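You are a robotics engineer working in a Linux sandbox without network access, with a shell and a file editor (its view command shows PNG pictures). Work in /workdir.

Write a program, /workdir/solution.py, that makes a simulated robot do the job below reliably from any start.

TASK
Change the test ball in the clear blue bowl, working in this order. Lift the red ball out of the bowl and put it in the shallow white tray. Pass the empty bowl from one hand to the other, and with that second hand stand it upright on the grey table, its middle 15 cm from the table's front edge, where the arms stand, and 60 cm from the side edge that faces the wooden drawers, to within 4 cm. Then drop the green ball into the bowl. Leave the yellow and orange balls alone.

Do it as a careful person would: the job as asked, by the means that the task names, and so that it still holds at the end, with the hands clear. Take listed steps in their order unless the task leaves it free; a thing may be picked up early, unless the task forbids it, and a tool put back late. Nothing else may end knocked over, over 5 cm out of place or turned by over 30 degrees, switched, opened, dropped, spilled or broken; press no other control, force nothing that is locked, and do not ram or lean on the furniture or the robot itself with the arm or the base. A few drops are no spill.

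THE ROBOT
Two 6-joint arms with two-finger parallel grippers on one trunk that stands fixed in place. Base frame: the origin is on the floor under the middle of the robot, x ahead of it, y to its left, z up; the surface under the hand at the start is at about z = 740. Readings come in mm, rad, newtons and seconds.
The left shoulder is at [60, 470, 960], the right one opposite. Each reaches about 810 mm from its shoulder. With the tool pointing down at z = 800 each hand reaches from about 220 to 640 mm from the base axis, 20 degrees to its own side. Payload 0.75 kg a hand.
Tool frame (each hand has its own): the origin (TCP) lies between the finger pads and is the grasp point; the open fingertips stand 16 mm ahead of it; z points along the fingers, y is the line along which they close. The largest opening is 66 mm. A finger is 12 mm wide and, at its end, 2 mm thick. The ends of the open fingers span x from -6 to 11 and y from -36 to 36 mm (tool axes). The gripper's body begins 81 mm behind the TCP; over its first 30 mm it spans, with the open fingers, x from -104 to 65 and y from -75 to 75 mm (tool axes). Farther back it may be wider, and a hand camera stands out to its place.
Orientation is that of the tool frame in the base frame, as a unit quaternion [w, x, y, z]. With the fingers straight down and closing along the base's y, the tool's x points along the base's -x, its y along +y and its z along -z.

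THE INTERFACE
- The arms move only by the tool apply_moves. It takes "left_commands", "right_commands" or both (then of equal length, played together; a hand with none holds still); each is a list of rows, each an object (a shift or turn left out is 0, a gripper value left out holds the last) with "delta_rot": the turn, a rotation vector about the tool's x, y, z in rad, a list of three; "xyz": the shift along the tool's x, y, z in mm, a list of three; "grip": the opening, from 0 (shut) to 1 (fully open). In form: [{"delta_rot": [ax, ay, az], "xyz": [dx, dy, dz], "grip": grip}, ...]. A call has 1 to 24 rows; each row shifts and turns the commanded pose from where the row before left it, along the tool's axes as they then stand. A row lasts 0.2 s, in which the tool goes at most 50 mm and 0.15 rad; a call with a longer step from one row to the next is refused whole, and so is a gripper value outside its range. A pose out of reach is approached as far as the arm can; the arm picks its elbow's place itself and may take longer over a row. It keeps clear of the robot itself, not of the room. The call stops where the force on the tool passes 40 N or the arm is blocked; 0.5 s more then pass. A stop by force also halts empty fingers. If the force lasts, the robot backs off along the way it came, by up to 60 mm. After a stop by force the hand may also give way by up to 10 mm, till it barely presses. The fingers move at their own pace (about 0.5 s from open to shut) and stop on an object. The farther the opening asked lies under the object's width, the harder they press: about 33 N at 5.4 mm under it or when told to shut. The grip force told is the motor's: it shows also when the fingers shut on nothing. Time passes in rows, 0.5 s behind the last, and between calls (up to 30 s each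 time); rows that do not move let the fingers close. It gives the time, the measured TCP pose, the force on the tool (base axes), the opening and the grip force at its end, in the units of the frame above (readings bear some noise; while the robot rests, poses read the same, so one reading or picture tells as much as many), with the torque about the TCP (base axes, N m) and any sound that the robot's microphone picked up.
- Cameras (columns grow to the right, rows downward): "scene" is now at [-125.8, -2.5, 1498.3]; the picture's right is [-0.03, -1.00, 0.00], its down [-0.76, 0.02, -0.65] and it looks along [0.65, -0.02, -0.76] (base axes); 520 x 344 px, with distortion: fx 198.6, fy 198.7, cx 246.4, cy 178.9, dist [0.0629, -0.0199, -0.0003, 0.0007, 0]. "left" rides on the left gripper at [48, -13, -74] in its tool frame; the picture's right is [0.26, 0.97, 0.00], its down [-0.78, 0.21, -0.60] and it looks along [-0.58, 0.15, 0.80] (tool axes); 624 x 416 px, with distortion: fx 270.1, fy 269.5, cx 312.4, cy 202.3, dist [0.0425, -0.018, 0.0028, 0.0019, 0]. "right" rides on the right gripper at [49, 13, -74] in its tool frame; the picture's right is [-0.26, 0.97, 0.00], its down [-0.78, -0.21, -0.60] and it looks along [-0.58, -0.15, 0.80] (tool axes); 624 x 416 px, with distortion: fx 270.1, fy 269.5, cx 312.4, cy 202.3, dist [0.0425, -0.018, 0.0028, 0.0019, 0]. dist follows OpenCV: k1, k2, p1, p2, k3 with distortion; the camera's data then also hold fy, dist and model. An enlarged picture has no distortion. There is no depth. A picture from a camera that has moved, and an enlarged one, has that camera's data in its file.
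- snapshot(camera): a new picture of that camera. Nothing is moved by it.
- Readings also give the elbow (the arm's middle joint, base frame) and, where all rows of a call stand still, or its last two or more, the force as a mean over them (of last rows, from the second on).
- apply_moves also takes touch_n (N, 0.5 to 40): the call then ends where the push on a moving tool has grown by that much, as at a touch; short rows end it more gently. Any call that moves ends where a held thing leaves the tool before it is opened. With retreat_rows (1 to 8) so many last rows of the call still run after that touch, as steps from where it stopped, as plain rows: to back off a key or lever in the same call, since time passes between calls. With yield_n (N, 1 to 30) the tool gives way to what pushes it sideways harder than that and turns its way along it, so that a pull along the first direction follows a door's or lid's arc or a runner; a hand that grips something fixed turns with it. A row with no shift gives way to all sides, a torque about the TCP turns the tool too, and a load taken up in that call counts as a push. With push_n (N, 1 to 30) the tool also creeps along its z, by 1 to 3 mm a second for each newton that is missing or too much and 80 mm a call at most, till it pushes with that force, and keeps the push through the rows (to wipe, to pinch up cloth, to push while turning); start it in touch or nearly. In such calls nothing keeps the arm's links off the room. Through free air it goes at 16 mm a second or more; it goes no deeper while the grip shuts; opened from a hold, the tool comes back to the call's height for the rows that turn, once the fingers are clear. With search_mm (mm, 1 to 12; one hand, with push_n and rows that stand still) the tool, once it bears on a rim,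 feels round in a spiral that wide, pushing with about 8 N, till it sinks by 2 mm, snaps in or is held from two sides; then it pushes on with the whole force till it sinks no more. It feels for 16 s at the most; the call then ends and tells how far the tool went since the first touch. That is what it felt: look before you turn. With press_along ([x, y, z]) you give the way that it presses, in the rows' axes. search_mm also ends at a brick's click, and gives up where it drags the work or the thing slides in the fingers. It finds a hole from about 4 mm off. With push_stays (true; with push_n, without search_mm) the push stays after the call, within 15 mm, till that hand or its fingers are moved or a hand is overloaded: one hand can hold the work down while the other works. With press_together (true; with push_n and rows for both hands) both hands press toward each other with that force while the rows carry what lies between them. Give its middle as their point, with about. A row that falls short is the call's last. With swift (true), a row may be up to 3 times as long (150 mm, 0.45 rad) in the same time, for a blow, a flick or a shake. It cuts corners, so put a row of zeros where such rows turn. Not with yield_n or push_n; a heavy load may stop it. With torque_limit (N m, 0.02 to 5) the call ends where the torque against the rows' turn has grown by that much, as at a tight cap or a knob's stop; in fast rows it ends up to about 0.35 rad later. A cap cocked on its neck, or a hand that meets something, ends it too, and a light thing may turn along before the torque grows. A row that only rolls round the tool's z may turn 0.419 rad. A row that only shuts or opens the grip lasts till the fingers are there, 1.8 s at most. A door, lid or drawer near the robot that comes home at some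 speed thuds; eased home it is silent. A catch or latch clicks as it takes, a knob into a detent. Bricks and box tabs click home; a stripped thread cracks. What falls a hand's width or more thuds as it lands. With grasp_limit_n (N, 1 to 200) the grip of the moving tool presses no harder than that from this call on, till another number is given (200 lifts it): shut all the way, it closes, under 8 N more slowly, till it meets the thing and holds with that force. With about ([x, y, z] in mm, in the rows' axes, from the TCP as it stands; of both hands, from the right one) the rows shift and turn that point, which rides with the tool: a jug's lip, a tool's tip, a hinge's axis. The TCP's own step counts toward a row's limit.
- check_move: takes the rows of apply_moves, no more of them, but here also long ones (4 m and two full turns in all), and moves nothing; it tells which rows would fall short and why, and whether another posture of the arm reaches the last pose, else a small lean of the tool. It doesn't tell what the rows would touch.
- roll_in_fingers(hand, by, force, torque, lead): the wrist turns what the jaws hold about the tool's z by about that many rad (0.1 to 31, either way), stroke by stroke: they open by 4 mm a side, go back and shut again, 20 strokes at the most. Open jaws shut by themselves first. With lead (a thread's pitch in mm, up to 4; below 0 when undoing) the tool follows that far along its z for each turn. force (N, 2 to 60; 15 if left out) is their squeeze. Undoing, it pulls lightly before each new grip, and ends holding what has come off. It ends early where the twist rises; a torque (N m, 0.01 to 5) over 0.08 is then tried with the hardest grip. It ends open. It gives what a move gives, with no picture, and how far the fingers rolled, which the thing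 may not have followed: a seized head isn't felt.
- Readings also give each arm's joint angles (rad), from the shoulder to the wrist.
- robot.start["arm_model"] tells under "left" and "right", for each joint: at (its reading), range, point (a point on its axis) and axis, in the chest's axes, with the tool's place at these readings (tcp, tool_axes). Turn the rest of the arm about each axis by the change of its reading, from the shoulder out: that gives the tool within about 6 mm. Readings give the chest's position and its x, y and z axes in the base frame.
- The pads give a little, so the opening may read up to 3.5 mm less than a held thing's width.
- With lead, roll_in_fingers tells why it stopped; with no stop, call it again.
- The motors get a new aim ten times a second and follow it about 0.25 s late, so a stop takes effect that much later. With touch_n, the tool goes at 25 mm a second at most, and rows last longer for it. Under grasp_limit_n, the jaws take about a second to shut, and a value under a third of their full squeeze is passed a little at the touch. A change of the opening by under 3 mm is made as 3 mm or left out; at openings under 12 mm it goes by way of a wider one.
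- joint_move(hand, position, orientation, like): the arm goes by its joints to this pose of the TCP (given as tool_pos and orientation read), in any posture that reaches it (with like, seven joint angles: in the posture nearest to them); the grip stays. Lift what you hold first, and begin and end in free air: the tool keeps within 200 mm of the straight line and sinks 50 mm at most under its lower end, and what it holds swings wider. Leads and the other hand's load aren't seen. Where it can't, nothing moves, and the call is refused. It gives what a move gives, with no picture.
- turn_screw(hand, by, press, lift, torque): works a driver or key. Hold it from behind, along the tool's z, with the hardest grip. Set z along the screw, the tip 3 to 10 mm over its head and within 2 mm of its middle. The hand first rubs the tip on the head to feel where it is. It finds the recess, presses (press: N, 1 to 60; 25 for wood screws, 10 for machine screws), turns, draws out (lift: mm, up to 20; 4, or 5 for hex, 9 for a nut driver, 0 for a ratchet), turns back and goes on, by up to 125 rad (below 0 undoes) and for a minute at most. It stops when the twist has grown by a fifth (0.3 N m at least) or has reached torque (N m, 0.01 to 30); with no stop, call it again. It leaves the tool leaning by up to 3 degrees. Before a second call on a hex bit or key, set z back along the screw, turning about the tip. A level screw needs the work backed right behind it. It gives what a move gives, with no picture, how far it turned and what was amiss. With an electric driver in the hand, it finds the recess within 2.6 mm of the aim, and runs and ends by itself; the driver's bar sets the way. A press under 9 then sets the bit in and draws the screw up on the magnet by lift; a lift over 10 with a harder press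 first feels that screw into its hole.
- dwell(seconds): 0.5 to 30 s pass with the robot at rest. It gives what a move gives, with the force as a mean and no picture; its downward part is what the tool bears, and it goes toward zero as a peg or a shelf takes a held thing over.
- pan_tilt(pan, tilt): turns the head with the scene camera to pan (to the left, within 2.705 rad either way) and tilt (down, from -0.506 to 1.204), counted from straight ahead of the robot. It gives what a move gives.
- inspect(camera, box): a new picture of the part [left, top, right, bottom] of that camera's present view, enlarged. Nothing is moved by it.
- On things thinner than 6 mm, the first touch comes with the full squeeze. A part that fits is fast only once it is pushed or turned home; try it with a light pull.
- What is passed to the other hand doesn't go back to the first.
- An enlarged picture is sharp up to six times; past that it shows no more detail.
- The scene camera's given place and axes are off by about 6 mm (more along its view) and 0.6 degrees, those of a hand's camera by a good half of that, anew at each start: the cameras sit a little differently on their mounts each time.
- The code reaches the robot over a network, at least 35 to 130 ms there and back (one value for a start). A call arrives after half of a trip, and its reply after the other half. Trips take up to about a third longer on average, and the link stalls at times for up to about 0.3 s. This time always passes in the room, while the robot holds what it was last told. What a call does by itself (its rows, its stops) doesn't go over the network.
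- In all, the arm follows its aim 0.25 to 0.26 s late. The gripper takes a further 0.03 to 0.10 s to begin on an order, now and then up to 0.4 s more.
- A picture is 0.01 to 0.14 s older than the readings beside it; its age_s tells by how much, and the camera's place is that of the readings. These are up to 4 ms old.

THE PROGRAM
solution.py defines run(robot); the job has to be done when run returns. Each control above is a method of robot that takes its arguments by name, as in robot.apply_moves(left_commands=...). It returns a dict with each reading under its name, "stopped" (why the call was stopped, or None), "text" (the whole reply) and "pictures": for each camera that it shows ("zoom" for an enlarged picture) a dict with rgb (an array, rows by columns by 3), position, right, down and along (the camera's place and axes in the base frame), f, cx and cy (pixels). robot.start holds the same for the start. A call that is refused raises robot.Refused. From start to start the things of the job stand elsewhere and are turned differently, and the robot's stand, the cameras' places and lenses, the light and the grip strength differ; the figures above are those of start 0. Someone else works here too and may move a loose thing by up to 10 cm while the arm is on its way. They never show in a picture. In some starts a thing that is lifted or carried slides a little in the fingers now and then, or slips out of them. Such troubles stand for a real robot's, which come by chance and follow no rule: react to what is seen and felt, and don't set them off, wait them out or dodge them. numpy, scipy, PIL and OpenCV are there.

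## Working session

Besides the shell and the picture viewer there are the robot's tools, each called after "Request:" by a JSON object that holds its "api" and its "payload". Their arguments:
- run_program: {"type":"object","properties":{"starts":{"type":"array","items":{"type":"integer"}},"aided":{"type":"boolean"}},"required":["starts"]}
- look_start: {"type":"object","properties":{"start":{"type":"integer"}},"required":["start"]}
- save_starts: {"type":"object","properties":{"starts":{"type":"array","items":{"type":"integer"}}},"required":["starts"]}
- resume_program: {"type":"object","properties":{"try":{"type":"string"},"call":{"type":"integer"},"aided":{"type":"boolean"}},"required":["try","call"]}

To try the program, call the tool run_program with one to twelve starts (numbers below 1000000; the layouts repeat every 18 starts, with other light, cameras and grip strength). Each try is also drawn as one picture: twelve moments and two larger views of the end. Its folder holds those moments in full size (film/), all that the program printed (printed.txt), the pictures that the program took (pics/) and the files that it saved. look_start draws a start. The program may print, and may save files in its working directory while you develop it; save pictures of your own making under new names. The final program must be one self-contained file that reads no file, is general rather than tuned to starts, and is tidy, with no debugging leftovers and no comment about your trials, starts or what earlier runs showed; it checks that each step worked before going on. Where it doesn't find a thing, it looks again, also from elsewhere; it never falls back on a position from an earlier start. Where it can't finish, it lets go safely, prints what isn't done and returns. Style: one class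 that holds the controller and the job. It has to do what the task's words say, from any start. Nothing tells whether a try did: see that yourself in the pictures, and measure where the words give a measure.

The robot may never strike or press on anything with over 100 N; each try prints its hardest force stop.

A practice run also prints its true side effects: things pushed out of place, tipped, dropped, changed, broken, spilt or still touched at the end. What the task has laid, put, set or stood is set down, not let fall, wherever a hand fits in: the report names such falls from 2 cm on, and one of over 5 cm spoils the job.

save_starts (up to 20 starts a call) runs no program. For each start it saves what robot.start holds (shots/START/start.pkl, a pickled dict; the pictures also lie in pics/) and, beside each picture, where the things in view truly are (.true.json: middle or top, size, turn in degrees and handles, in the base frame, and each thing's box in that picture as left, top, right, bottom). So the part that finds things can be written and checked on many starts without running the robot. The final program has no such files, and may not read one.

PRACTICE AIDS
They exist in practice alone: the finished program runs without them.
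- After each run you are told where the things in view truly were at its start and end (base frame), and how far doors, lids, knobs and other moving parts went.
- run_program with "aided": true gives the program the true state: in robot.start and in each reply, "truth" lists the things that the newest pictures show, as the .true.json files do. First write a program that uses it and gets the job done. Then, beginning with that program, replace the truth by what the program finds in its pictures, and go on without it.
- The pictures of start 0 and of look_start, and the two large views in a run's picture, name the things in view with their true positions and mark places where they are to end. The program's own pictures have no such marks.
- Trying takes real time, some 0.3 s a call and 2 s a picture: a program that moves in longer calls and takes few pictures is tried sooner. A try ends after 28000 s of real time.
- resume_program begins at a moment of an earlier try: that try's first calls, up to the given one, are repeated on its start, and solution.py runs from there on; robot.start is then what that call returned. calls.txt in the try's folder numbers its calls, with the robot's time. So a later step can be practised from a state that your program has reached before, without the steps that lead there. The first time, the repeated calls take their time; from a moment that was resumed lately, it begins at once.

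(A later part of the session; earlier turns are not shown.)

```bash
cd /workdir && ls && ls dev && cat build.sh && cat dev/p1_head.py && cat dev/p2_vision.py
```

```text
__pycache__
build.sh
dev
mont.py
pics
runs
shots
solution.py
start0
summ.py
base.py
cam.py
e2.py
e3.py
e4.py
e5.py
p1_head.py
p2_vision.py
p3_shapes.py
p4_job.py
p9_debug.py
t1.py
t2.py
t3.py
t4.py
t5.py
t6.py
t7.py
t8.py
v.py
#!/bin/bash
# usage: build.sh [extra files...]
cd /workdir; cat dev/p1_head.py dev/p2_vision.py dev/p3_shapes.py dev/p4_job.py "$@" > solution.py; python3 -m py_compile solution.py
"""Change the test ball in the blue bowl: red ball to the tray, bowl from hand to hand
and onto its mark, green ball into the bowl.

Lengths are in mm. A pose is a pair (position, rotation matrix) in the base frame.
"""
import itertools
from types import SimpleNamespace

import cv2
import numpy as np
from scipy.ndimage import map_coordinates, maximum_filter
from scipy.optimize import least_squares
from scipy.spatial.transform import Rotation

UP = np.array([0.0, 0.0, 1.0])

# The job.
FROM_FRONT, FROM_SIDE = 150.0, 600.0
TABLE_Z = 740.0

# The things.
BALL_R = 13.0
FLOOR = 4.0                             # thickness of the bottoms of bowl and tray
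RIM_R, RIM_H = 64.7, 76.0               # middle of the bowl's rim
RING_R, RING_H = 30.0, 4.0              # crease round the bowl's flat bottom
BOWL_WALL = np.array([[31, 3], [39, 12], [47, 27], [55.5, 48], [61.5, 65], [RIM_R, RIM_H]])
TRAY_HALF, TRAY_H = np.array([63.5, 43.5]), 24.5
COLOURS = {                             # range of hue, and the RGB mix that shows the ball best
    "red": ((-25, 11), (1, -0.5, -0.5)),
    "orange": ((14, 35), (1, 0, -1)),
    "yellow": ((37, 70), (0.5, 0.5, -1)),
    "green": ((95, 170), (-0.5, 1, -0.5)),
}

# The robot.
SIDE = {"left": 1.0, "right": -1.0}
OTHER = {"left": "right", "right": "left"}
DOWN = np.diag([-1.0, 1.0, -1.0])       # tool axes with the fingers straight down
FULL_OPENING, BALL_OPENING, RIM_OPENING = 66.0, 42.0, 46.0
TIP_Z, WRIST_Z = 16.0, -200.0           # along the tool's z
STRETCH = 594.0                         # farthest that the wrist is sent from the shoulder
BALL_SEAT = np.array([3.5, 0.0, 7.5])   # middle of a gripped ball, in the tool frame
RIM_LEAN, RIM_DEPTH = 0.3, 12.0         # a grip on the bowl: lean of the wall, TCP below the rim
FRICTION_LAG = 12.0                     # how far the aim has to rise before a lowered hand follows
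STANDOFF = 115.0                        # distance from which a hand first looks and approaches
TRAVEL_Z = 872.0                        # TCP height that clears everything on the table
CARRY_H = 42.0                          # the bowl's bottom above the table while it is carried


# ---------------------------------------------------------------- geometry

def unit(v):
    v = np.asarray(v, float)
    return v / np.linalg.norm(v, axis=-1, keepdims=True)


def turn(rotation_vector):
    return Rotation.from_rotvec(rotation_vector).as_matrix()


def turn_vector(matrix):
    return Rotation.from_matrix(matrix).as_rotvec()


def swing(a, b):
    """The least rotation that takes direction a to direction b."""
    normal = np.cross(a, b)
    sine = np.linalg.norm(normal)
    return turn(normal * np.arctan2(sine, a @ b) / max(sine, 1e-12))


def heading(angle):
    return np.stack([np.cos(angle), np.sin(angle), np.zeros_like(angle)], -1)


def at_height(point, z):
    return np.array([point[0], point[1], z], float)


def level_distance(a, b):
    return np.linalg.norm(np.asarray(a)[..., :2] - np.asarray(b)[..., :2], axis=-1)


def grid(*ranges):
    return np.stack(np.meshgrid(*ranges, indexing="ij"), -1).reshape(-1, len(ranges))


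def steps(limit, step):
    count = int(round(limit / step))
    return np.arange(-count, count + 1) * step


def finger_section(z, opening, side):
    """Corners of a finger's cross-section at z in the tool frame: inner face, then outer."""
    back = TIP_Z - z
    front_x, rear_x = min(9.3 + 0.204 * back, 26), max(-0.7 - 0.35 * back, -26)
    inner = side * (opening / 2 + min(0.095 * back, 6))
    outer = side * (opening / 2 + min(2.2 + 0.417 * back, 28))
    return np.array([[front_x, inner, z], [rear_x, inner, z], [front_x, outer, z], [rear_x, outer, z]])


# ---------------------------------------------------------------- pictures

def make_view(picture):
    left, _, right = np.linalg.svd(np.column_stack([picture[k] for k in ("right", "down", "along")]))
    rgb = cv2.GaussianBlur(np.asarray(picture["rgb"], np.float32), (0, 0), 0.8)
    return SimpleNamespace(
        rgb=rgb, position=np.array(picture["position"], float), axes=left @ right,
        focal=np.array([picture["f"], picture.get("fy", picture["f"])]),
        middle=np.array([picture["cx"], picture["cy"]]),
        dist=np.array(picture.get("dist", np.zeros(5)), float),
        free=np.ones(rgb.shape[:2], np.float32))


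def project(view, points):
    """Pixels of points; far outside the picture for those that the lens doesn't take in."""
    local = (points - view.position) @ view.axes
    depth = np.maximum(local[..., 2], 1e-3)
    x, y = local[..., 0] / depth, local[..., 1] / depth
    r2 = np.minimum(x * x + y * y, 3.0)
    k1, k2, p1, p2, k3 = view.dist
    radial = 1 + r2 * (k1 + r2 * (k2 + r2 * k3))
    xy = np.clip(x * y, -1.5, 1.5)
    bent = np.stack([x * radial + 2 * p1 * xy + p2 * (r2 + 2 * np.minimum(x * x, 3)),
                     y * radial + 2 * p2 * xy + p1 * (r2 + 2 * np.minimum(y * y, 3))], -1)
    return np.clip(bent * view.focal + view.middle, -5000, 5000)


def rays(view, pixels):
    (fx, fy), (cx, cy) = view.focal, view.middle
    flat = cv2.undistortPoints(np.asarray(pixels, float).reshape(-1, 1, 2),
                               np.array([[fx, 0, cx], [0, fy, cy], [0, 0, 1]]), view.dist)[:, 0]
    return unit(np.column_stack([flat, np.ones(len(flat))])) @ view.axes.T


def on_plane(view, ray, z):
    return view.position + ray * (z - view.position[2]) / np.minimum(ray[..., 2:], -1e-3)


def sample(image, pixels):
    return map_coordinates(image, [pixels[..., 1], pixels[..., 0]], order=1, cval=0.0)


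def curve_normals(view, points, tangents):
    """Pixels of points on a curve, and the curve's normals in the picture."""
    pixels = project(view, points)
    along = project(view, points + 0.5 * tangents) - pixels
    return pixels, unit(along[..., ::-1] * [1, -1] + 1e-9)


def peaks(pixels, normals, offsets, response):
    """Best pixel along each normal (offsets: a row for each pixel), and the response there."""
    values = response(pixels[:, None] + offsets[..., None] * normals[:, None])
    rows, best = np.arange(len(pixels)), values.argmax(1)
    inside = (best > 0) & (best < values.shape[1] - 1)
    offset = np.broadcast_to(offsets, values.shape)[rows, best]
    return pixels + offset[:, None] * normals, values[rows, best] * inside


def top_view(view, image, low, high, z, step):
    """The picture laid out on a level plane (rows along x, columns along y), and where it is valid."""
    xs, ys = np.arange(low[0], high[0], step), np.arange(low[1], high[1], step)
    pixels = project(view, grid(xs, ys, [z])).reshape(len(xs), len(ys), 2)
    return sample(image, pixels), sample(view.free, pixels) > 0.99


def hide_fingers(view, tool, opening):
    for side in (-1, 1):
        corners = np.vstack([finger_section(z, opening, side) for z in (TIP_Z, 0, -20, -40, -50, -60)])
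        pixels = project(view, tool[0] + corners @ tool[1].T)
        hull = cv2.convexHull(np.round(pixels).astype(np.int32))
        cv2.fillConvexPoly(view.free, hull, 0.0)
        cv2.polylines(view.free, [hull], True, 0.0, 5)


def fit_mount(view, opening):
    """Where a hand's camera sits, from the outline of the fingertips in a view given in the tool
    frame. Returns (position, axes), or None if the outline doesn't show."""
    points, tangents = [], []
    for side in (-1, 1):
        tip, shank = finger_section(TIP_Z, opening, side), finger_section(-14, opening, side)
        for a, b, count in ((shank[2], tip[2], 16), (tip[0], tip[1], 8), (tip[1], shank[1], 16)):
            points.append(a + np.linspace(0.08, 0.92, count)[:, None] * (b - a))
            tangents.append(np.tile(-side * unit(b - a), (count, 1)))
    points, tangents = np.vstack(points), np.vstack(tangents)
    light = view.rgb.max(2) + 12

    def moved(x):
        return SimpleNamespace(**{**vars(view), "position": view.position + x[:3], "axes": view.axes @ turn(x[3:])})

    shifts = grid(steps(12, 1), steps(10, 1), steps(12, 2))
    _, normals = curve_normals(view, points, tangents)
    pixels = project(view, points - shifts[:, None])
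    contrast = np.log((sample(light, pixels + 4 * normals) + 1) / (sample(light, pixels - 4 * normals) + 1))
    x = np.r_[shifts[np.clip(contrast, -0.5, 0.5).mean(1).argmax()], 0, 0, 0]
    for reach in (6, 4, 3):
        pixels, normals = curve_normals(moved(x), points, tangents)
        half = 0.7 * normals[:, None]
        edge, _ = peaks(pixels, normals, steps(reach, 0.25)[None],
                        lambda p: sample(light, p + half) - sample(light, p - half))
        fit = least_squares(lambda x: np.r_[((project(moved(x), points) - edge) * normals).sum(1) / 0.5,
                                            x[:3] / 3.5, x[3:] / 0.005], x, loss="soft_l1", x_scale="jac")
        x = fit.x
    good = np.abs(fit.fun[:len(points)]) < 2
    if min(half.mean() for half in np.split(good, 2)) < 0.6:
        return None
    return moved(x).position, moved(x).axes


def fit_cone(directions, tolerance):
    """Axis and half angle of the cone through most of the directions, and which lie on it."""
    picks = np.random.default_rng(0).integers(len(directions), size=(80, 3))
    a, b, c = directions[picks].transpose(1, 0, 2)
    normals = np.cross(b - a, c - a)
    normals = normals[np.linalg.norm(normals, axis=1) > 1e-12]
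    axes = unit(normals) * np.sign(normals @ directions.mean(0))[:, None]
    angles = np.arccos(np.clip(axes @ directions.T, -1, 1))
    radii = np.arccos(np.clip((axes * a[np.linalg.norm(np.cross(b - a, c - a), axis=1) > 1e-12]).sum(1), -1, 1))
    off = (angles - radii[:, None]) / tolerance
    best = ((np.abs(off) < 1).sum(1) - 0.5 * (off > 2).sum(1)).argmax()
    good = np.abs(off[best]) < 1
    for _ in range(2):
        scaled = np.linalg.lstsq(directions[good], np.ones(good.sum()), rcond=None)[0]
        axis, radius = unit(scaled), np.arccos(min(1 / np.linalg.norm(scaled), 1))
        good = np.abs(np.arccos(np.clip(directions @ axis, -1, 1)) - radius) < tolerance
        if good.sum() < 4:
            break
    return axis, radius, good


def find_balls(view, colour):
    """Round patches of that colour: the ray to each, its place as told by its size, and a score."""
    (low, high), mix = COLOURS[colour]
    hsv = cv2.cvtColor(view.rgb / 255, cv2.COLOR_RGB2HSV)
    hue = (hsv[..., 0] + 60) % 360 - 60
    mask = (hue > low) & (hue < high) & (hsv[..., 1] > 0.4) & (hsv[..., 2] > 0.1)
    mask = cv2.morphologyEx(mask.astype(np.uint8), cv2.MORPH_OPEN, np.ones((3, 3), np.uint8))
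    strength = view.rgb @ np.array(mix, np.float32)
    contours = cv2.findContours(mask, cv2.RETR_EXTERNAL, cv2.CHAIN_APPROX_NONE)[0]
    pixel, found = 1 / view.focal[0], []
    for contour in sorted(contours, key=cv2.contourArea, reverse=True)[:25]:
        area = cv2.contourArea(contour)
        if area < 25 or area < 0.6 * cv2.contourArea(cv2.convexHull(contour)):
            continue
        size = np.sqrt(area / np.pi)
        axis, radius, _ = fit_cone(rays(view, contour[:, 0]), (0.7 + 0.02 * size) * pixel)
        if not 0.4 * size < radius / pixel < 2 * size:
            continue
        for reach in (2.5 + 0.06 * size, 2.0):
            ring = heading(np.linspace(0, 2 * np.pi, 48, endpoint=False)) @ swing(UP, axis).T
            pixels = project(view, view.position + 100 * (axis + np.tan(radius) * ring))
            normals = unit(pixels - project(view, view.position + 100 * axis) + 1e-9)
            half = 0.8 * normals[:, None]
            edge, rise = peaks(pixels, normals, steps(reach, 0.125)[None],
                               lambda p: sample(strength, p - half) - sample(strength, p + half))
            clear = (rise > max(0.25 * rise.max(), 2)) & (sample(view.free, edge + 2 * normals) > 0.99)
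            if clear.sum() < 16:
                break
            axis, radius, good = fit_cone(rays(view, edge[clear]), (0.4 + 0.01 * size) * pixel)
        else:
            if good.sum() >= 18 and radius > pixel:
                found.append(SimpleNamespace(ray=axis, centre=view.position + axis * BALL_R / np.sin(radius),
                                             score=good.sum() / 48))
    return found


def bowl_curves(rim, axis):
    """Points on the bowl's rim (the first 90) and on the crease of its bottom, with tangents."""
    tilt = swing(UP, axis)
    angles = np.r_[np.linspace(0, 2 * np.pi, 90, endpoint=False), np.linspace(0, 2 * np.pi, 40, endpoint=False)]
    radii = np.repeat([RIM_R, RING_R], [90, 40])[:, None]
    drops = np.repeat([0, RIM_H - RING_H], [90, 40])[:, None]
    return rim + (radii * heading(angles) - drops * UP) @ tilt.T, heading(angles + np.pi / 2) @ tilt.T


def find_bowl(view, rim, axis, span, height_doubt, tilt_doubt):
    """The bowl (middle of its rim, and axis) within span of the given place, or None."""
    red, green, blue = view.rgb.transpose(2, 0, 1)
    violet = np.maximum((blue - green - 0.6 * np.abs(green - red)) / (blue + 30), 0)
    scale = view.focal[0] / np.linalg.norm(rim - view.position)
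    ridges = np.maximum(violet - cv2.morphologyEx(violet, cv2.MORPH_OPEN, np.ones((int(5 * scale) + 5,) * 2)) - 0.03, 0)
    ridges = cv2.GaussianBlur(np.minimum(ridges * (violet > 0.2), 0.12), (0, 0), 2.5 * scale) * view.free

    xs, ys, zs = steps(span[0], 4), steps(span[1], 4), steps(height_doubt, 6)
    shifts = grid(xs, ys, zs)
    outline = bowl_curves(rim, axis)[0][::3]
    votes = sample(ridges, project(view, outline + shifts[:, None])).sum(1).reshape(len(xs), len(ys), len(zs))
    tops = np.where(votes == maximum_filter(votes, 5), votes, 0).ravel()
    best = None
    for index in np.argsort(-tops)[:3]:
        if tops[index] > 0.5 * tops.max():
            bowl = refine_bowl(view, violet, rim + shifts[index], axis, rim[2], height_doubt, tilt_doubt)
            if bowl and (best is None or bowl.score > best.score):
                best = bowl
    return best


def refine_bowl(view, violet, rim, axis, height, height_doubt, tilt_doubt):
    def pose(x):
        return x[:3], turn([x[3], x[4], 0]) @ axis

    x = np.r_[rim, 0, 0]
    for reach in (9, 6, 4, 2.5, 2):
        points, tangents = bowl_curves(*pose(x))
        pixels, normals = curve_normals(view, points, tangents)
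        scale = view.focal[0] / np.maximum((points - view.position) @ view.axes[:, 2], 20)
        flank = (np.maximum(2.5 * scale, 2.5)[:, None] * normals)[:, None]
        along = 1.5 * normals[:, None, ::-1] * [1, -1]

        def ridge(p):
            mid, one, other = (sum(sample(violet, p + side * flank + k * along) for k in (-1, 0, 1)) / 3
                               for side in (0, -1, 1))
            return (mid - 0.75 * np.maximum(one, other) - 0.25 * np.minimum(one, other)) * (mid > 0.2)

        found, height_of_ridge = peaks(pixels, normals, np.maximum(reach * scale, 2)[:, None] * steps(1, 0.04), ridge)
        in_view = sample(view.free, pixels) > 0.99
        seen = in_view & (height_of_ridge > 0.04) & (sample(view.free, found) > 0.99)
        if seen[:90].sum() < 15:
            return None
        slack = (0.3 + 0.12 * reach) * scale + 0.3

        def misses(x):
            return (((project(view, bowl_curves(*pose(x))[0]) - found) * normals).sum(1) / slack)[seen]

        def cost(x):
            miss = misses(x)
            return np.r_[0.5 * np.sign(miss) * np.sqrt(np.log1p(miss ** 2)),
                         (x[2] - height) / max(height_doubt, 1), x[3:] / tilt_doubt]

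        x = least_squares(cost, x, x_scale=[1, 1, 1, 0.02, 0.02], max_nfev=12).x
    seen[seen] = np.abs(misses(x)) < 1.5
    if seen[:90].sum() < max(20, 0.45 * in_view[:90].sum()):
        return None
    return SimpleNamespace(rim=pose(x)[0], axis=pose(x)[1], score=seen.sum() / len(seen))


def find_tray(view, low, high):
    """The tray (middle and heading of its long side) with its middle between low and high, or None."""
    light = np.log(view.rgb.min(2) + 15)
    step, margin = 2.0, 44
    low, high = np.asarray(low[:2], float), np.asarray(high[:2], float)
    flat, valid = top_view(view, light, low - margin * step, high + margin * step, TABLE_Z + TRAY_H, step)
    flat = cv2.GaussianBlur(flat, (0, 0), 0.7)
    valid = cv2.erode(valid.astype(np.uint8), np.ones((9, 9), np.uint8))
    long, short = np.linspace(-54, 54, 13), np.linspace(-34, 34, 9)
    sides = [(grid(long, [s * TRAY_HALF[1]]), [0, s]) for s in (-1, 1)]
    sides += [(grid([s * TRAY_HALF[0]], short), [s, 0]) for s in (-1, 1)]
    rows, columns = flat.shape[0] - 2 * margin, flat.shape[1] - 2 * margin

    def shifted(offset):
        return cv2.warpAffine(flat, np.array([[1, 0, -offset[1]], [0, 1, -offset[0]]]), flat.shape[::-1])

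    best = SimpleNamespace(score=0.0)
    for angle in np.radians(np.arange(0, 180, 3)):
        spin = turn(angle * UP)[:2, :2]
        totals = []
        for points, outward in sides:
            offset = spin @ outward * 5 / step
            brighter = np.clip((flat - shifted(offset)) / 0.25, -1, 1)
            line = valid * np.minimum(brighter, 0.5 + np.clip((flat - shifted(-offset)) / 0.15, -1, 0.5))
            totals.append(np.mean([line[i:i + rows, j:j + columns]
                                   for i, j in np.round(points @ spin.T / step).astype(int) + margin], 0))
        score = np.mean(totals, 0)
        if score.max() > best.score:
            middle = low + step * np.array(np.unravel_index(score.argmax(), score.shape))
            best = SimpleNamespace(centre=at_height(middle, TABLE_Z), angle=angle, score=float(score.max()))
    return best if best.score > 0.4 else None


def find_edge(view, anchor, outward, distances, length, turn_doubt):
    """The table's edge: the straight line at which grey gives way to the beige floor, at one of
    the distances from anchor along outward. Returns its outward normal and distance, or None."""
    red, green, blue = view.rgb.transpose(2, 0, 1)
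    beige = np.clip(((red + green) / 2 - blue) / (green + 40), -0.1, 0.25)
    light = np.log(green + 15)
    along, best = steps(length / 2, 6), SimpleNamespace(score=0.0)
    offsets = np.arange(distances[0] - 16, distances[1] + 16, 1.0)
    for angle in steps(turn_doubt, 0.008):
        normal = turn(angle * UP) @ outward
        pixels = project(view, at_height(anchor, TABLE_Z) + offsets[:, None, None] * normal
                         + along[:, None] * np.cross(UP, normal))
        tint, bright = sample(beige, pixels), sample(light, pixels)
        valid = sample(view.free, pixels) > 0.99
        at = np.arange(16, len(offsets) - 16)
        rise = [np.clip((tint[at + k] - tint[at - k]) / 0.08, -1, 1) for k in (2, 6, 14)]
        lit = bright[at + 4] > bright[at - 4] - 0.1
        score = (np.mean(rise, 0) * lit * valid[at - 14] * valid[at + 14]).sum(1) * 6
        if score.max() > best.score:
            best = SimpleNamespace(normal=normal, distance=offsets[at[score.argmax()]], score=score.max())
    return best if best.score > 70 else None
```

```bash
cd /workdir && cat dev/p3_shapes.py && cat dev/p4_job.py
```

```text
# ---------------------------------------------------------------- grips and clearances

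def tool_axes(yaw, pitch=0.0, roll=0.0):
    """Fingers down with the hand's camera looking toward yaw; pitch swings the fingers that way."""
    return turn(yaw * UP) @ DOWN @ turn([0, -pitch, 0]) @ turn([roll, 0, 0])


def backed(pose, distance):
    return pose[0] - distance * pose[1][:, 2], pose[1]


def standing_bowl(place, lift=0.0):
    return SimpleNamespace(rim=at_height(place, TABLE_Z + RIM_H + lift), axis=UP)


def rim_grip(hand, bowl, azimuth, pitch):
    """The pose that pinches the bowl's wall on the side given by azimuth."""
    tilt = swing(UP, bowl.axis)
    along_wall = tilt @ tool_axes(azimuth - SIDE[hand] * np.pi / 2, roll=SIDE[hand] * RIM_LEAN)
    axes = along_wall @ turn([0, -pitch, 0])
    on_rim = bowl.rim + RIM_R * tilt @ heading(azimuth)
    return on_rim + RIM_DEPTH * along_wall[:, 2] - BALL_SEAT[0] * axes[:, 0], axes


def hand_points(hand, opening):
    """Points on the side of the gripper that faces the work, in the tool frame; the fingertips first."""
    fingers = [finger_section(z, opening, side) for z in (TIP_Z, 6, -4, -14, -24, -34, -44, -54, -64) for side in (-1, 1)]
    rail = grid([-22, 0, 22], np.linspace(-77, 77, 13), [-74])
    camera = grid([40, 52, 65], np.array([-11, 11]) - 13 * SIDE[hand], [-68, -88])
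    bracket = grid([-104, -80, -55], [-22, 0, 22], [-86])
    return np.vstack(fingers + [rail, camera, bracket])


def gap_to(name, thing, points):
    """Distance from points to the wall of the bowl or the tray, or to a ball."""
    if name == "bowl":
        flat = np.stack([level_distance(points, thing.rim), points[..., 2] - thing.rim[2] + RIM_H], -1)
        a, b = BOWL_WALL[:-1], BOWL_WALL[1:]
        share = np.clip(((flat[..., None, :] - a) * (b - a)).sum(-1) / ((b - a) ** 2).sum(-1), 0, 1)
        return np.linalg.norm(flat[..., None, :] - a - share[..., None] * (b - a), axis=-1).min(-1) - 2
    if name == "tray":
        return np.hypot(tray_inset(thing, points), np.maximum(points[..., 2] - TABLE_Z - TRAY_H, 0)) - 2
    return np.linalg.norm(points - thing.centre, axis=-1) - BALL_R


def tray_inset(tray, points):
    """How far points lie inside the tray's wall, seen from above; negative outside."""
    beyond = np.abs(((points - tray.centre) @ turn(tray.angle * UP))[..., :2]) - TRAY_HALF
    return -np.linalg.norm(np.maximum(beyond, 0), axis=-1) - np.minimum(beyond.max(-1), 0)


def place_of(thing):
    return thing.rim if hasattr(thing, "rim") else thing.centre


class BowlJob:
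    """Controller and job. A step that fails raises RuntimeError; the job then frees the hands,
    looks at the table anew and goes on with whatever is left to do."""

    def __init__(self, robot):
        self.robot = robot
        self.reading = robot.start
        self.aim = {hand: self.pose(hand) for hand in SIDE}
        chest, chest_axes = np.array(robot.start["chest position"]), np.array(robot.start["chest axes"])
        self.shoulder = {hand: chest + np.array(robot.start["arm_model"][hand]["point"][1]) @ chest_axes
                         for hand in SIDE}
        self.told_mount = {}        # each hand's camera in the tool frame, as the robot tells it
        for hand in SIDE:
            view, (position, axes) = make_view(robot.start["pictures"][hand]), self.pose(hand)
            self.told_mount[hand] = (view.position - position) @ axes, axes.T @ view.axes
        self.mount = {}             # the same, as measured against the fingertips
        self.head = None            # the scene camera
        self.things = {}            # where the things were last seen
        self.front = None           # the table's edges: (outward normal, its product with a point on the edge)
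        self.side = None
        self.held = {hand: None for hand in SIDE}
        self.second_hand = None     # the hand that the bowl has been passed to

    # ------------------------------------------------------------ moving

    def pose(self, hand):
        w, x, y, z = self.reading[hand + "_orientation"]
        return np.array(self.reading[hand + "_tool_pos"], float), Rotation.from_quat([x, y, z, w]).as_matrix()

    def opening(self, hand):
        return self.reading[hand + "_grip_width"]

    def strain(self, hand, pose):
        """How hard it is for the arm to reach a pose: 0 if easy, infinite if out of reach."""
        position, axes = pose
        arm = position + WRIST_Z * axes[:, 2] - self.shoulder[hand]
        length, ahead = np.linalg.norm(arm), -swing(axes[:, 2], -UP) @ axes[:, 0]
        twist = np.arccos(np.clip(unit(at_height(arm, 0)) @ ahead, -1, 1))
        if length > STRETCH or np.hypot(*arm[:2]) < 170 or twist > 2.45:
            return np.inf
        return (max(length - 540, 0) / 25) ** 2 + 0.4 * twist ** 2

    def rows_to(self, hand, target, stride):
        """Rows from the aim to target along a straight line. The hand twists by way of its easy
        heading, never through the end of the last joint's range."""
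        easy = -0.7 * SIDE[hand]

        def lean_and_twist(axes):
            lean = swing(-UP, axes[:, 2])
            level = turn(-easy * UP) @ lean.T @ axes @ DOWN
            return np.r_[turn_vector(lean)[:2], np.arctan2(level[1, 0], level[0, 0])]

        position, axes = self.aim[hand]
        shift, start = target[0] - position, lean_and_twist(axes)
        change = lean_and_twist(target[1]) - start
        angle = np.linalg.norm(change[:2]) + abs(change[2])
        count = int(np.ceil(max(np.linalg.norm(shift) / stride, angle / min(0.13, stride / 150), 1)))
        rows = []
        for k in range(1, count + 1):
            lean_x, lean_y, twist = start + change * k / count
            following = turn([lean_x, lean_y, 0]) @ tool_axes(easy + twist)
            rows.append({"xyz": (shift @ axes / count).tolist(), "delta_rot": turn_vector(axes.T @ following).tolist()})
            axes = following
        self.aim[hand] = target
        return rows

    def play(self, hand, rows):
        for first in range(0, len(rows), 24):
            self.reading = self.robot.apply_moves(**{hand + "_commands": rows[first:first + 24]})
            trouble = self.reading["stopped"] or ("out of reach" in self.reading["text"] and "out of reach")
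            if trouble:
                self.aim[hand] = self.pose(hand)
                raise RuntimeError(f"the {hand} hand was stopped: {trouble}")

    def move(self, hand, *targets, stride=30.0):
        if self.held[hand]:
            stride = min(stride, 18.0)
        self.play(hand, [row for target in targets for row in self.rows_to(hand, target, stride)] + [{}])

    def nudge(self, hand, target, stride=12.0):
        """Move the aim by what the hand is short of target, which takes up the joints' lag."""
        (position, axes), (aim, aim_axes) = self.pose(hand), self.aim[hand]
        self.move(hand, (aim + target[0] - position, target[1] @ axes.T @ aim_axes), stride=stride)

    def settle(self, hand, target, tolerance=3.0):
        for _ in range(3):
            if np.linalg.norm(target[0] - self.pose(hand)[0]) > tolerance:
                self.nudge(hand, target)

    def travel(self, hand, target):
        """Go to target above the things on the table."""
        (position, axes), way = self.aim[hand], []
        if position[2] < TRAVEL_Z:
            way.append((at_height(position, TRAVEL_Z), axes))
        if target[0][2] < TRAVEL_Z:
            way.append((at_height(target[0], TRAVEL_Z), target[1]))
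        self.move(hand, *way, target)

    def withdraw(self, hand, distance):
        """Back out along the fingers."""
        position, axes = self.pose(hand)
        lifted = position + FRICTION_LAG * UP, self.aim[hand][1]
        self.move(hand, lifted, (lifted[0] - distance * axes[:, 2], lifted[1]), stride=12.0)

    def lower(self, hand, height):
        """Bring down what the hand holds, about that high above its support, till it rests."""
        position, axes = self.pose(hand)
        rest = position - height * UP
        self.settle(hand, (rest + min(14, height) * UP, axes), 4.0)
        stalls, following = 0, False
        while self.aim[hand][0][2] > rest[2] - 40:
            before = self.pose(hand)[0][2]
            self.move(hand, (self.aim[hand][0] - 4 * UP, self.aim[hand][1]))
            sunk = before - self.pose(hand)[0][2]
            following = following or sunk > 2.5
            stalls = stalls + 1 if sunk < 1.8 else 0
            if stalls >= (2 if following else 6):
                self.move(hand, (self.aim[hand][0] + 5 * UP, self.aim[hand][1]))
                return
        raise RuntimeError(f"the {hand} hand felt no support under its load")

    def set_opening(self, hand, opening):
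        self.play(hand, [{"grip": opening / FULL_OPENING}, {}])

    def grasp(self, hand, name):
        self.set_opening(hand, 0.0)
        self.held[hand] = name
        self.check_grip(hand)

    def grips(self, hand):
        low, high = (0.5, 8) if self.held[hand] == "bowl" else (2 * BALL_R - 7, 2 * BALL_R + 3)
        return self.held[hand] is not None and low < self.opening(hand) < high

    def check_grip(self, hand):
        if not self.grips(hand):
            raise RuntimeError(f"the {hand} hand doesn't hold the {self.held[hand]} (opening {self.opening(hand)})")

    def release(self, hand, opening):
        self.held[hand] = None
        widths = np.linspace(self.opening(hand), opening, 5)[1:]
        self.play(hand, [{"grip": float(width) / FULL_OPENING} for width in widths] + [{}])

    def park(self, hand):
        """Move the hand up and aside, out of the scene camera's way."""
        target = np.array([390, 340 * SIDE[hand], 1050.0]), tool_axes(-0.35 * SIDE[hand])
        if np.linalg.norm(target[0] - self.aim[hand][0]) > 1:
            self.travel(hand, target)

    # ------------------------------------------------------------ seeing

    def calibrate(self, hand, picture):
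        view = make_view(picture)
        view.position, view.axes = self.told_mount[hand]
        mount = fit_mount(view, self.opening(hand))
        if mount is not None:
            self.mount[hand] = mount

    def look(self, hand):
        """A picture of the hand's camera, placed by its measured mount."""
        view = make_view(self.robot.snapshot(camera=hand)["pictures"][hand])
        offset, axes = self.told_mount[hand]
        tool_turn = view.axes @ axes.T
        view.tool = view.position - tool_turn @ offset, tool_turn
        offset, axes = self.mount[hand]
        view.position, view.axes = view.tool[0] + tool_turn @ offset, tool_turn @ axes
        hide_fingers(view, view.tool, self.opening(hand))
        return view

    def head_view(self, low, high):
        """An enlarged picture of the part of the table between low and high."""
        pixels = project(self.head, grid(*zip(low[:2], high[:2]), (TABLE_Z, TABLE_Z + 90)))
        size = np.array(self.head.rgb.shape[1::-1])
        box = np.r_[np.clip(pixels.min(0), 0, size - 40), np.clip(pixels.max(0), 40, size)]
        return make_view(self.robot.inspect(camera="scene", box=[int(v) for v in box])["pictures"]["zoom"])

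    def view_pose(self, hand, point, yaw):
        """A pose from which the hand's camera has point between the open fingers, or None."""
        away = unit(at_height(point - self.shoulder[hand], 0))
        for lean in (0.0, 0.15, 0.3, 0.45, 0.6):
            axes = turn(lean * np.cross(away, UP)) @ tool_axes(yaw)
            pose = point - axes @ [-55, 0, 160], axes
            if self.strain(hand, pose) < 6:
                return pose
        return None

    def look_from(self, hand, pose):
        self.set_opening(hand, FULL_OPENING)
        self.travel(hand, pose)
        return self.look(hand)

    @staticmethod
    def lying_balls(view, colour, floor):
        """Balls that lie on the table, or on a floor that high above it, placed by that height."""
        balls = []
        for ball in find_balls(view, colour):
            centre = on_plane(view, ball.ray, TABLE_Z + floor + BALL_R)
            ratio = np.linalg.norm(ball.centre - view.position) / np.linalg.norm(centre - view.position)
            if 0.75 < ratio < 1.3 and 100 < centre[0] < 850 and abs(centre[1]) < 800:
                balls.append(SimpleNamespace(centre=centre, score=ball.score))
        return balls

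    def collect(self, view, low, high, found):
        """Add to found what the view shows, and keep the better sight of each thing."""
        middle, span = (np.array(low) + high) / 2, (np.array(high) - low) / 2
        doubt = 6 if hasattr(view, "tool") else 0
        sights = [("bowl", find_bowl(view, standing_bowl(middle).rim, UP, span, doubt, 0.08)),
                  ("tray", find_tray(view, low, high))]
        sights += [(colour, ball) for colour in COLOURS for ball in self.lying_balls(view, colour, FLOOR / 2)]
        for name, thing in sights:
            if thing and (name not in found or thing.score > found[name].score):
                found[name] = thing

    def survey(self):
        """Find all things with the scene camera, and with the hands' cameras what it doesn't show."""
        for hand in SIDE:
            self.park(hand)
        found, needed = {}, {"bowl", "tray", "red", "green"}
        for y, always in ((-300, True), (180, True), (600, False)):
            if always or needed - set(found):
                low, high = (190, y - 320), (700, y + 320)
                self.collect(self.head_view(low, high), low, high, found)
        spots = [place_of(self.things[name]) for name in sorted(needed - set(found)) if name in self.things]
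        spots += [np.array([x, y, TABLE_Z]) for x in (430, 300) for y in (100, -130, 350, -350)]
        for spot in spots:
            missing, hand = needed - set(found), "left" if spot[1] > 0 else "right"
            pose = self.view_pose(hand, at_height(spot, TABLE_Z + RIM_H), -0.7 * SIDE[hand])
            if missing and pose:
                seen = {}
                self.collect(self.look_from(hand, pose), spot[:2] - 180, spot[:2] + 180, seen)
                found = {**seen, **found}
                self.park(hand)
        self.things.update(found)
        if needed - set(found):
            raise RuntimeError("not found: " + ", ".join(sorted(needed - set(found))))
        for colour in set(COLOURS) & set(found):
            inside = self.in_bowl(colour) or self.in_tray(colour)
            self.things[colour].centre[2] = TABLE_Z + BALL_R + FLOOR * inside

    def measure_side_edge(self):
        for x in (450, 600, 330):
            anchor, outward = np.array([x, 0, TABLE_Z]), np.array([0, -1.0, 0])
            view = self.head_view((x - 230, -780), (x + 230, -220))
            edge = find_edge(view, anchor, outward, (220, 780), 420, 0.25)
            if edge:
                self.side = edge.normal, edge.normal @ anchor + edge.distance
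                return
        raise RuntimeError("the table's side edge wasn't found")
< truncated lines 305-414 >
... = max(self.strain(hand, pose), self.strain(hand, backed(pose, STANDOFF)))
            options.append((cost + 6 * pitch ** 2 + 60 * roll ** 2, axes))
        best = np.inf, None
        for cost, axes in sorted(options, key=lambda option: option[0]):
            if cost >= best[0]:
                break
            gap = min([gap_to(name, thing, centre + sweep @ axes.T).min() for name, thing in near.items()]
                      + [gap_to(name, thing, centre + ball_path @ axes.T).min() - BALL_R + 4 for name, thing in near.items()]
                      + [(points[len(points) // 2:] @ axes.T)[:, 2].min() + BALL_R])
            cost += (max(11 - gap, 0) / 2) ** 2
            if cost < best[0]:
                best = cost, axes
        return best

    def ball_site(self, site, colour):
        """Where the middle of the ball is to rest in the tray, in the bowl or on the table."""
        if site == "bowl":
            return at_height(self.things["bowl"].rim, TABLE_Z + FLOOR + BALL_R)
        if site == "table":
            return self.free_spot(self.things[colour].centre, 60, colour) + BALL_R * UP
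        tray = self.things["tray"]
        spots = tray.centre + grid(steps(24, 4), steps(8, 4), [FLOOR + BALL_R]) @ turn(tray.angle * UP).T
        gaps = [tray_inset(tray, spots)] + [0.8 * gap_to(name, thing, spots) for name, thing in self.things.items()
                                            if name in COLOURS and name != colour]
        return spots[(np.min(gaps, 0) + 0.05 * np.minimum(gaps, 60).sum(0)).argmax()]

    def shift_ball(self, colour, site):
        start, end = self.things[colour].centre, self.ball_site(site, colour)
        grips = {hand: self.ball_grip(hand, start, colour) for hand in SIDE}
        costs = {hand: grips[hand][0] + self.ball_grip(hand, end, colour)[0] for hand in SIDE}
        hand = min(costs, key=costs.get)
        if not np.isfinite(costs[hand]):
            hand, site = min(grips, key=lambda hand: grips[hand][0]), "table"
            if not np.isfinite(grips[hand][0]):
                raise RuntimeError(f"the {colour} ball is out of reach")
        self.pick_ball(hand, colour, grips[hand][1])
        self.put_ball(hand, site)

    def pick_ball(self, hand, colour, axes):
        centre = self.things[colour].centre
        self.set_opening(hand, BALL_OPENING)
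        self.travel(hand, backed((centre - axes @ BALL_SEAT, axes), STANDOFF))
        for allowed in (35,) + (15,) * 11:
            view = self.look(hand)
            balls = [ball.centre for ball in find_balls(view, colour) if np.linalg.norm(ball.centre - centre) < allowed]
            if not balls:
                raise RuntimeError(f"the {colour} ball isn't where it was seen")
            centre = balls[0]
            offset = (centre - view.tool[0]) @ view.tool[1] - BALL_SEAT
            if np.all(np.abs(offset) < [2, 3, 2]):
                break
            standoff = 55 if offset[2] > 85 else 24 if offset[2] > 40 or np.hypot(*offset[:2]) > 5.5 else 0
            self.move(hand, (self.aim[hand][0] + view.tool[1] @ (offset - [0, 0, standoff]), self.aim[hand][1]), stride=12.0)
        else:
            raise RuntimeError(f"the fingers didn't get round the {colour} ball")
        self.grasp(hand, colour)
        self.withdraw(hand, 90)
        self.check_grip(hand)

    def find_site(self, view, site):
        """Note where the hand's camera shows the tray or the bowl. Returns how far that is from
        where it was thought to be, or None if it isn't seen."""
        if site == "table":
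            return 0.0
        known = place_of(self.things[site])
        if site == "bowl":
            seen = find_bowl(view, known, UP, (120, 120), 12, 0.08)
        else:
            seen = find_tray(view, known - 120, known + 120)
            for colour in ("yellow", "orange"):
                for ball in self.lying_balls(view, colour, FLOOR):
                    self.things[colour] = ball
        if seen is None:
            return None
        self.things[site] = seen
        return level_distance(place_of(seen), known)

    def put_ball(self, hand, site):
        colour, standoff = self.held[hand], STANDOFF - 10
        for _ in range(6):
            centre = self.ball_site(site, colour)
            axes = self.ball_grip(hand, centre, colour)[1]
            if axes is None:
                raise RuntimeError(f"the {site} is out of the {hand} hand's reach")
            self.travel(hand, backed((centre - axes @ BALL_SEAT, axes), standoff))
            view = self.look(hand)
            seat = self.ball_in_hand(hand, view)
            moved = self.find_site(view, site)
            if moved is None:
                standoff = min(standoff + 45, 200)
            elif moved < 30:
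                break
        else:
            raise RuntimeError(f"the {site} isn't seen from the {hand} hand")
        centre = self.ball_site(site, colour)
        self.nudge(hand, backed((centre - axes @ seat, axes), 50))
        view = self.look(hand)
        seat = self.ball_in_hand(hand, view)
        rest = centre - axes @ seat
        self.nudge(hand, backed((rest, axes), 16))
        if site == "bowl":
            self.settle(hand, (rest + 9 * UP, axes))
        else:
            self.settle(hand, (rest + 14 * UP, axes))
            self.lower(hand, self.pose(hand)[0][2] - rest[2])
        self.check_grip(hand)
        self.release(hand, BALL_OPENING)
        self.withdraw(hand, 90)

    # ------------------------------------------------------------ the bowl

    def best_rim_grip(self, hand, bowl, pitch):
        """(cost, azimuth) of the easiest grip with that pitch."""
        def cost(azimuth):
            pose = rim_grip(hand, bowl, azimuth, pitch)
            return (max(self.strain(hand, pose), self.strain(hand, backed(pose, STANDOFF)))
                    + 4 * (azimuth - SIDE[hand] * np.pi / 2) ** 2)

        return min((cost(azimuth), azimuth) for azimuth in SIDE[hand] * np.arange(0.8, 2.8, 0.15))

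    def plan_pass(self):
        """Which hand takes the bowl first, the pitch of both grips, and where and along which line
        the hands meet. The pitches differ so that the grippers' bodies pass each other."""
        start, mark = self.things["bowl"].rim, self.mark()
        pitches = np.arange(-2, 4) * 0.27
        picks = {(hand, pitch): self.best_rim_grip(hand, standing_bowl(start), pitch)[0] for hand in SIDE for pitch in pitches}
        puts = {(hand, pitch): self.best_rim_grip(hand, standing_bowl(mark), pitch)[0] for hand in SIDE for pitch in pitches}
        pairs = sorted((picks[first, one] + puts[OTHER[first], two] + 8 * (one ** 2 + two ** 2) + (two > one), first, one, two)
                       for first in SIDE for one in pitches for two in pitches if 0.5 < abs(one - two) < 0.9)
        best = np.inf, None
        for base_cost, first, one, two in pairs[:4]:
            for spot in grid(np.arange(305, 520, 20), np.arange(-120, 150, 20), [TABLE_Z]):
                way = np.vstack([np.linspace(start, spot, 12)[4:], np.linspace(spot, mark, 12)[:-4]])
                cost = (base_cost + (level_distance(start, spot) + level_distance(spot, mark)) / 100
                        + (max(62 - self.room(way, "bowl").min(), 0) / 12) ** 2
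                        + (max(85 - self.room(spot, "bowl"), 0) / 12) ** 2)
                if cost >= best[0]:
                    continue
                bowl = standing_bowl(spot, CARRY_H)
                for skew in (0.0, -0.3, 0.3):
                    azimuth = SIDE[first] * np.pi / 2 + skew
                    taking = rim_grip(OTHER[first], bowl, azimuth + np.pi, two)
                    total = (cost + 3 * skew ** 2 + self.strain(first, rim_grip(first, bowl, azimuth, one))
                             + max(self.strain(OTHER[first], taking), self.strain(OTHER[first], backed(taking, STANDOFF))))
                    if total < best[0]:
                        best = total, (first, one, two, spot, azimuth)
        if best[1] is None:
            raise RuntimeError("the bowl is out of reach")
        return best[1]

    def take_rim(self, hand, bowl, azimuth, pitch):
        """Close the hand on the bowl's wall. Returns the bowl in the tool frame."""
        self.set_opening(hand, RIM_OPENING)
        self.travel(hand, backed(rim_grip(hand, bowl, azimuth, pitch), STANDOFF))
        for span in (36,) + (12,) * 7:
            view = self.look(hand)
            bowl = find_bowl(view, bowl.rim, bowl.axis, (span, span), 12, 0.08)
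            if bowl is None:
                raise RuntimeError(f"the {hand} hand doesn't see the bowl where it was")
            target = rim_grip(hand, bowl, azimuth, pitch)
            offset = (target[0] - view.tool[0]) @ view.tool[1]
            if np.all(np.abs(offset) < [4, 3, 3.5]):
                break
            self.nudge(hand, backed(target, 50 if offset[2] > 80 or np.hypot(*offset[:2]) > 14 else 0))
        else:
            raise RuntimeError(f"the {hand} hand didn't get round the bowl's rim")
        self.grasp(hand, "bowl")
        return SimpleNamespace(rim=(bowl.rim - view.tool[0]) @ view.tool[1], axis=bowl.axis @ view.tool[1])

    def lift_bowl(self, hand, pitch):
        azimuth = self.best_rim_grip(hand, standing_bowl(self.things["bowl"].rim), pitch)[1]
        in_hand = self.take_rim(hand, standing_bowl(self.things["bowl"].rim), azimuth, pitch)
        self.move(hand, (self.pose(hand)[0] + (CARRY_H + FRICTION_LAG) * UP, self.aim[hand][1]), stride=10.0)
        return self.bowl_in_hand(hand, in_hand)

    def holding_pose(self, hand, in_hand, rim, azimuth=None):
        """The pose that holds the bowl upright with its rim's middle there, from the side of azimuth."""
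        axes = self.pose(hand)[1]
        axes = swing(axes @ in_hand.axis, UP) @ axes
        if azimuth is not None:
            side = -axes @ in_hand.rim
            axes = turn((azimuth - np.arctan2(side[1], side[0])) * UP) @ axes
        return rim - axes @ in_hand.rim, axes

    def carry_bowl(self, hand, in_hand, place, azimuth):
        target = self.holding_pose(hand, in_hand, standing_bowl(place, CARRY_H).rim, azimuth)
        self.nudge(hand, target, stride=18.0)
        self.settle(hand, target, 5.0)
        return self.bowl_in_hand(hand, in_hand)

    def pass_bowl(self):
        first, first_pitch, second_pitch, spot, azimuth = self.plan_pass()
        second = OTHER[first]
        in_first = self.carry_bowl(first, self.lift_bowl(first, first_pitch), spot, azimuth)
        position, axes = self.pose(first)
        bowl = SimpleNamespace(rim=position + axes @ in_first.rim, axis=axes @ in_first.axis)
        in_second = self.take_rim(second, bowl, azimuth + np.pi, second_pitch)
        self.check_grip(first)
        self.second_hand = second
        self.release(first, RIM_OPENING)
        self.withdraw(first, 90)
        self.park(first)
        self.stand_bowl(second, self.bowl_in_hand(second, in_second), second_pitch)

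    def restand_bowl(self):
        hand, places = self.second_hand, (self.things["bowl"].rim, self.mark())
        cost, pitch = min((sum(self.best_rim_grip(hand, standing_bowl(place), pitch)[0] for place in places)
                           + 8 * pitch ** 2, pitch) for pitch in np.arange(-1, 4) * 0.27)
        if not np.isfinite(cost):
            raise RuntimeError(f"the bowl is out of the {hand} hand's reach")
        self.stand_bowl(hand, self.lift_bowl(hand, pitch), pitch)

    def stand_bowl(self, hand, in_hand, pitch):
        place = self.mark()
        in_hand = self.carry_bowl(hand, in_hand, place, self.best_rim_grip(hand, standing_bowl(place), pitch)[1])
        position, axes = self.pose(hand)
        rim = position + axes @ in_hand.rim
        seen = self.bowl_from_head(SimpleNamespace(rim=rim, axis=UP), 40, 0)
        if seen:
            rim = rim + at_height(place - seen.rim, 0)
        self.settle(hand, self.holding_pose(hand, in_hand, rim))
        self.set_bowl_down(hand, rim[2] - RIM_H - TABLE_Z)

    def set_bowl_down(self, hand, height):
        self.lower(hand, height)
        self.release(hand, RIM_OPENING)
        self.withdraw(hand, 80)

    # ------------------------------------------------------------ the job

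    def prepare(self):
        for hand in SIDE:
            if hand not in self.mount and self.reading is self.robot.start:
                self.calibrate(hand, self.robot.start["pictures"][hand])
        for hand in SIDE:
            self.park(hand)
            for y in (340, 200, 100):
                if hand not in self.mount:
                    self.travel(hand, (np.array([400, y * SIDE[hand], 900.0]), tool_axes(0)))
                    self.calibrate(hand, self.robot.snapshot(camera=hand)["pictures"][hand])
            self.mount.setdefault(hand, self.told_mount[hand])
        self.reading = self.robot.pan_tilt(pan=-0.1, tilt=0.95)
        self.head = make_view(self.robot.snapshot(camera="scene")["pictures"]["scene"])

    def free_hands(self):
        """Set down what a hand still holds, and draw the hands back."""
        for hand in sorted(SIDE, key=lambda hand: (self.grips(hand), hand == self.second_hand)):
            if self.grips(hand) and self.held[hand] != "bowl":
                self.put_ball(hand, "table")
            elif self.grips(hand) and not self.grips(OTHER[hand]):
                self.set_bowl_down(hand, self.pose(hand)[0][2] + RIM_DEPTH - RIM_H - TABLE_Z)
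            else:
                self.release(hand, BALL_OPENING)
                self.withdraw(hand, max(min(TRAVEL_Z + 40 - self.pose(hand)[0][2], 90), 0))
            self.park(hand)

    def next_step(self):
        if not self.in_tray("red"):
            self.shift_ball("red", "tray")
        elif self.bowl_stands():
            self.shift_ball("green", "bowl")
        elif level_distance(self.things["green"].centre, self.mark()) < 72 and not self.in_bowl("green"):
            self.shift_ball("green", "table")
        elif self.second_hand:
            self.restand_bowl()
        else:
            self.pass_bowl()

    def work(self):
        upset = False
        for _ in range(20):
            try:
                if upset:
                    self.free_hands()
                upset = False
                if self.head is None:
                    self.prepare()
                if self.side is None:
                    self.measure_side_edge()
                self.survey()
                if self.front is None:
                    self.measure_front_edge()
                if not self.left_to_do():
                    print(f"Done; the bowl stands {level_distance(self.things['bowl'].rim, self.mark()):.0f} mm from its mark.")
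                    return
                self.next_step()
            except (RuntimeError, self.robot.Refused) as trouble:
                print("Setback:", trouble)
                upset = True
        print("Not done:", "; ".join(self.left_to_do()))


def run(robot):
    BowlJob(robot).work()
```

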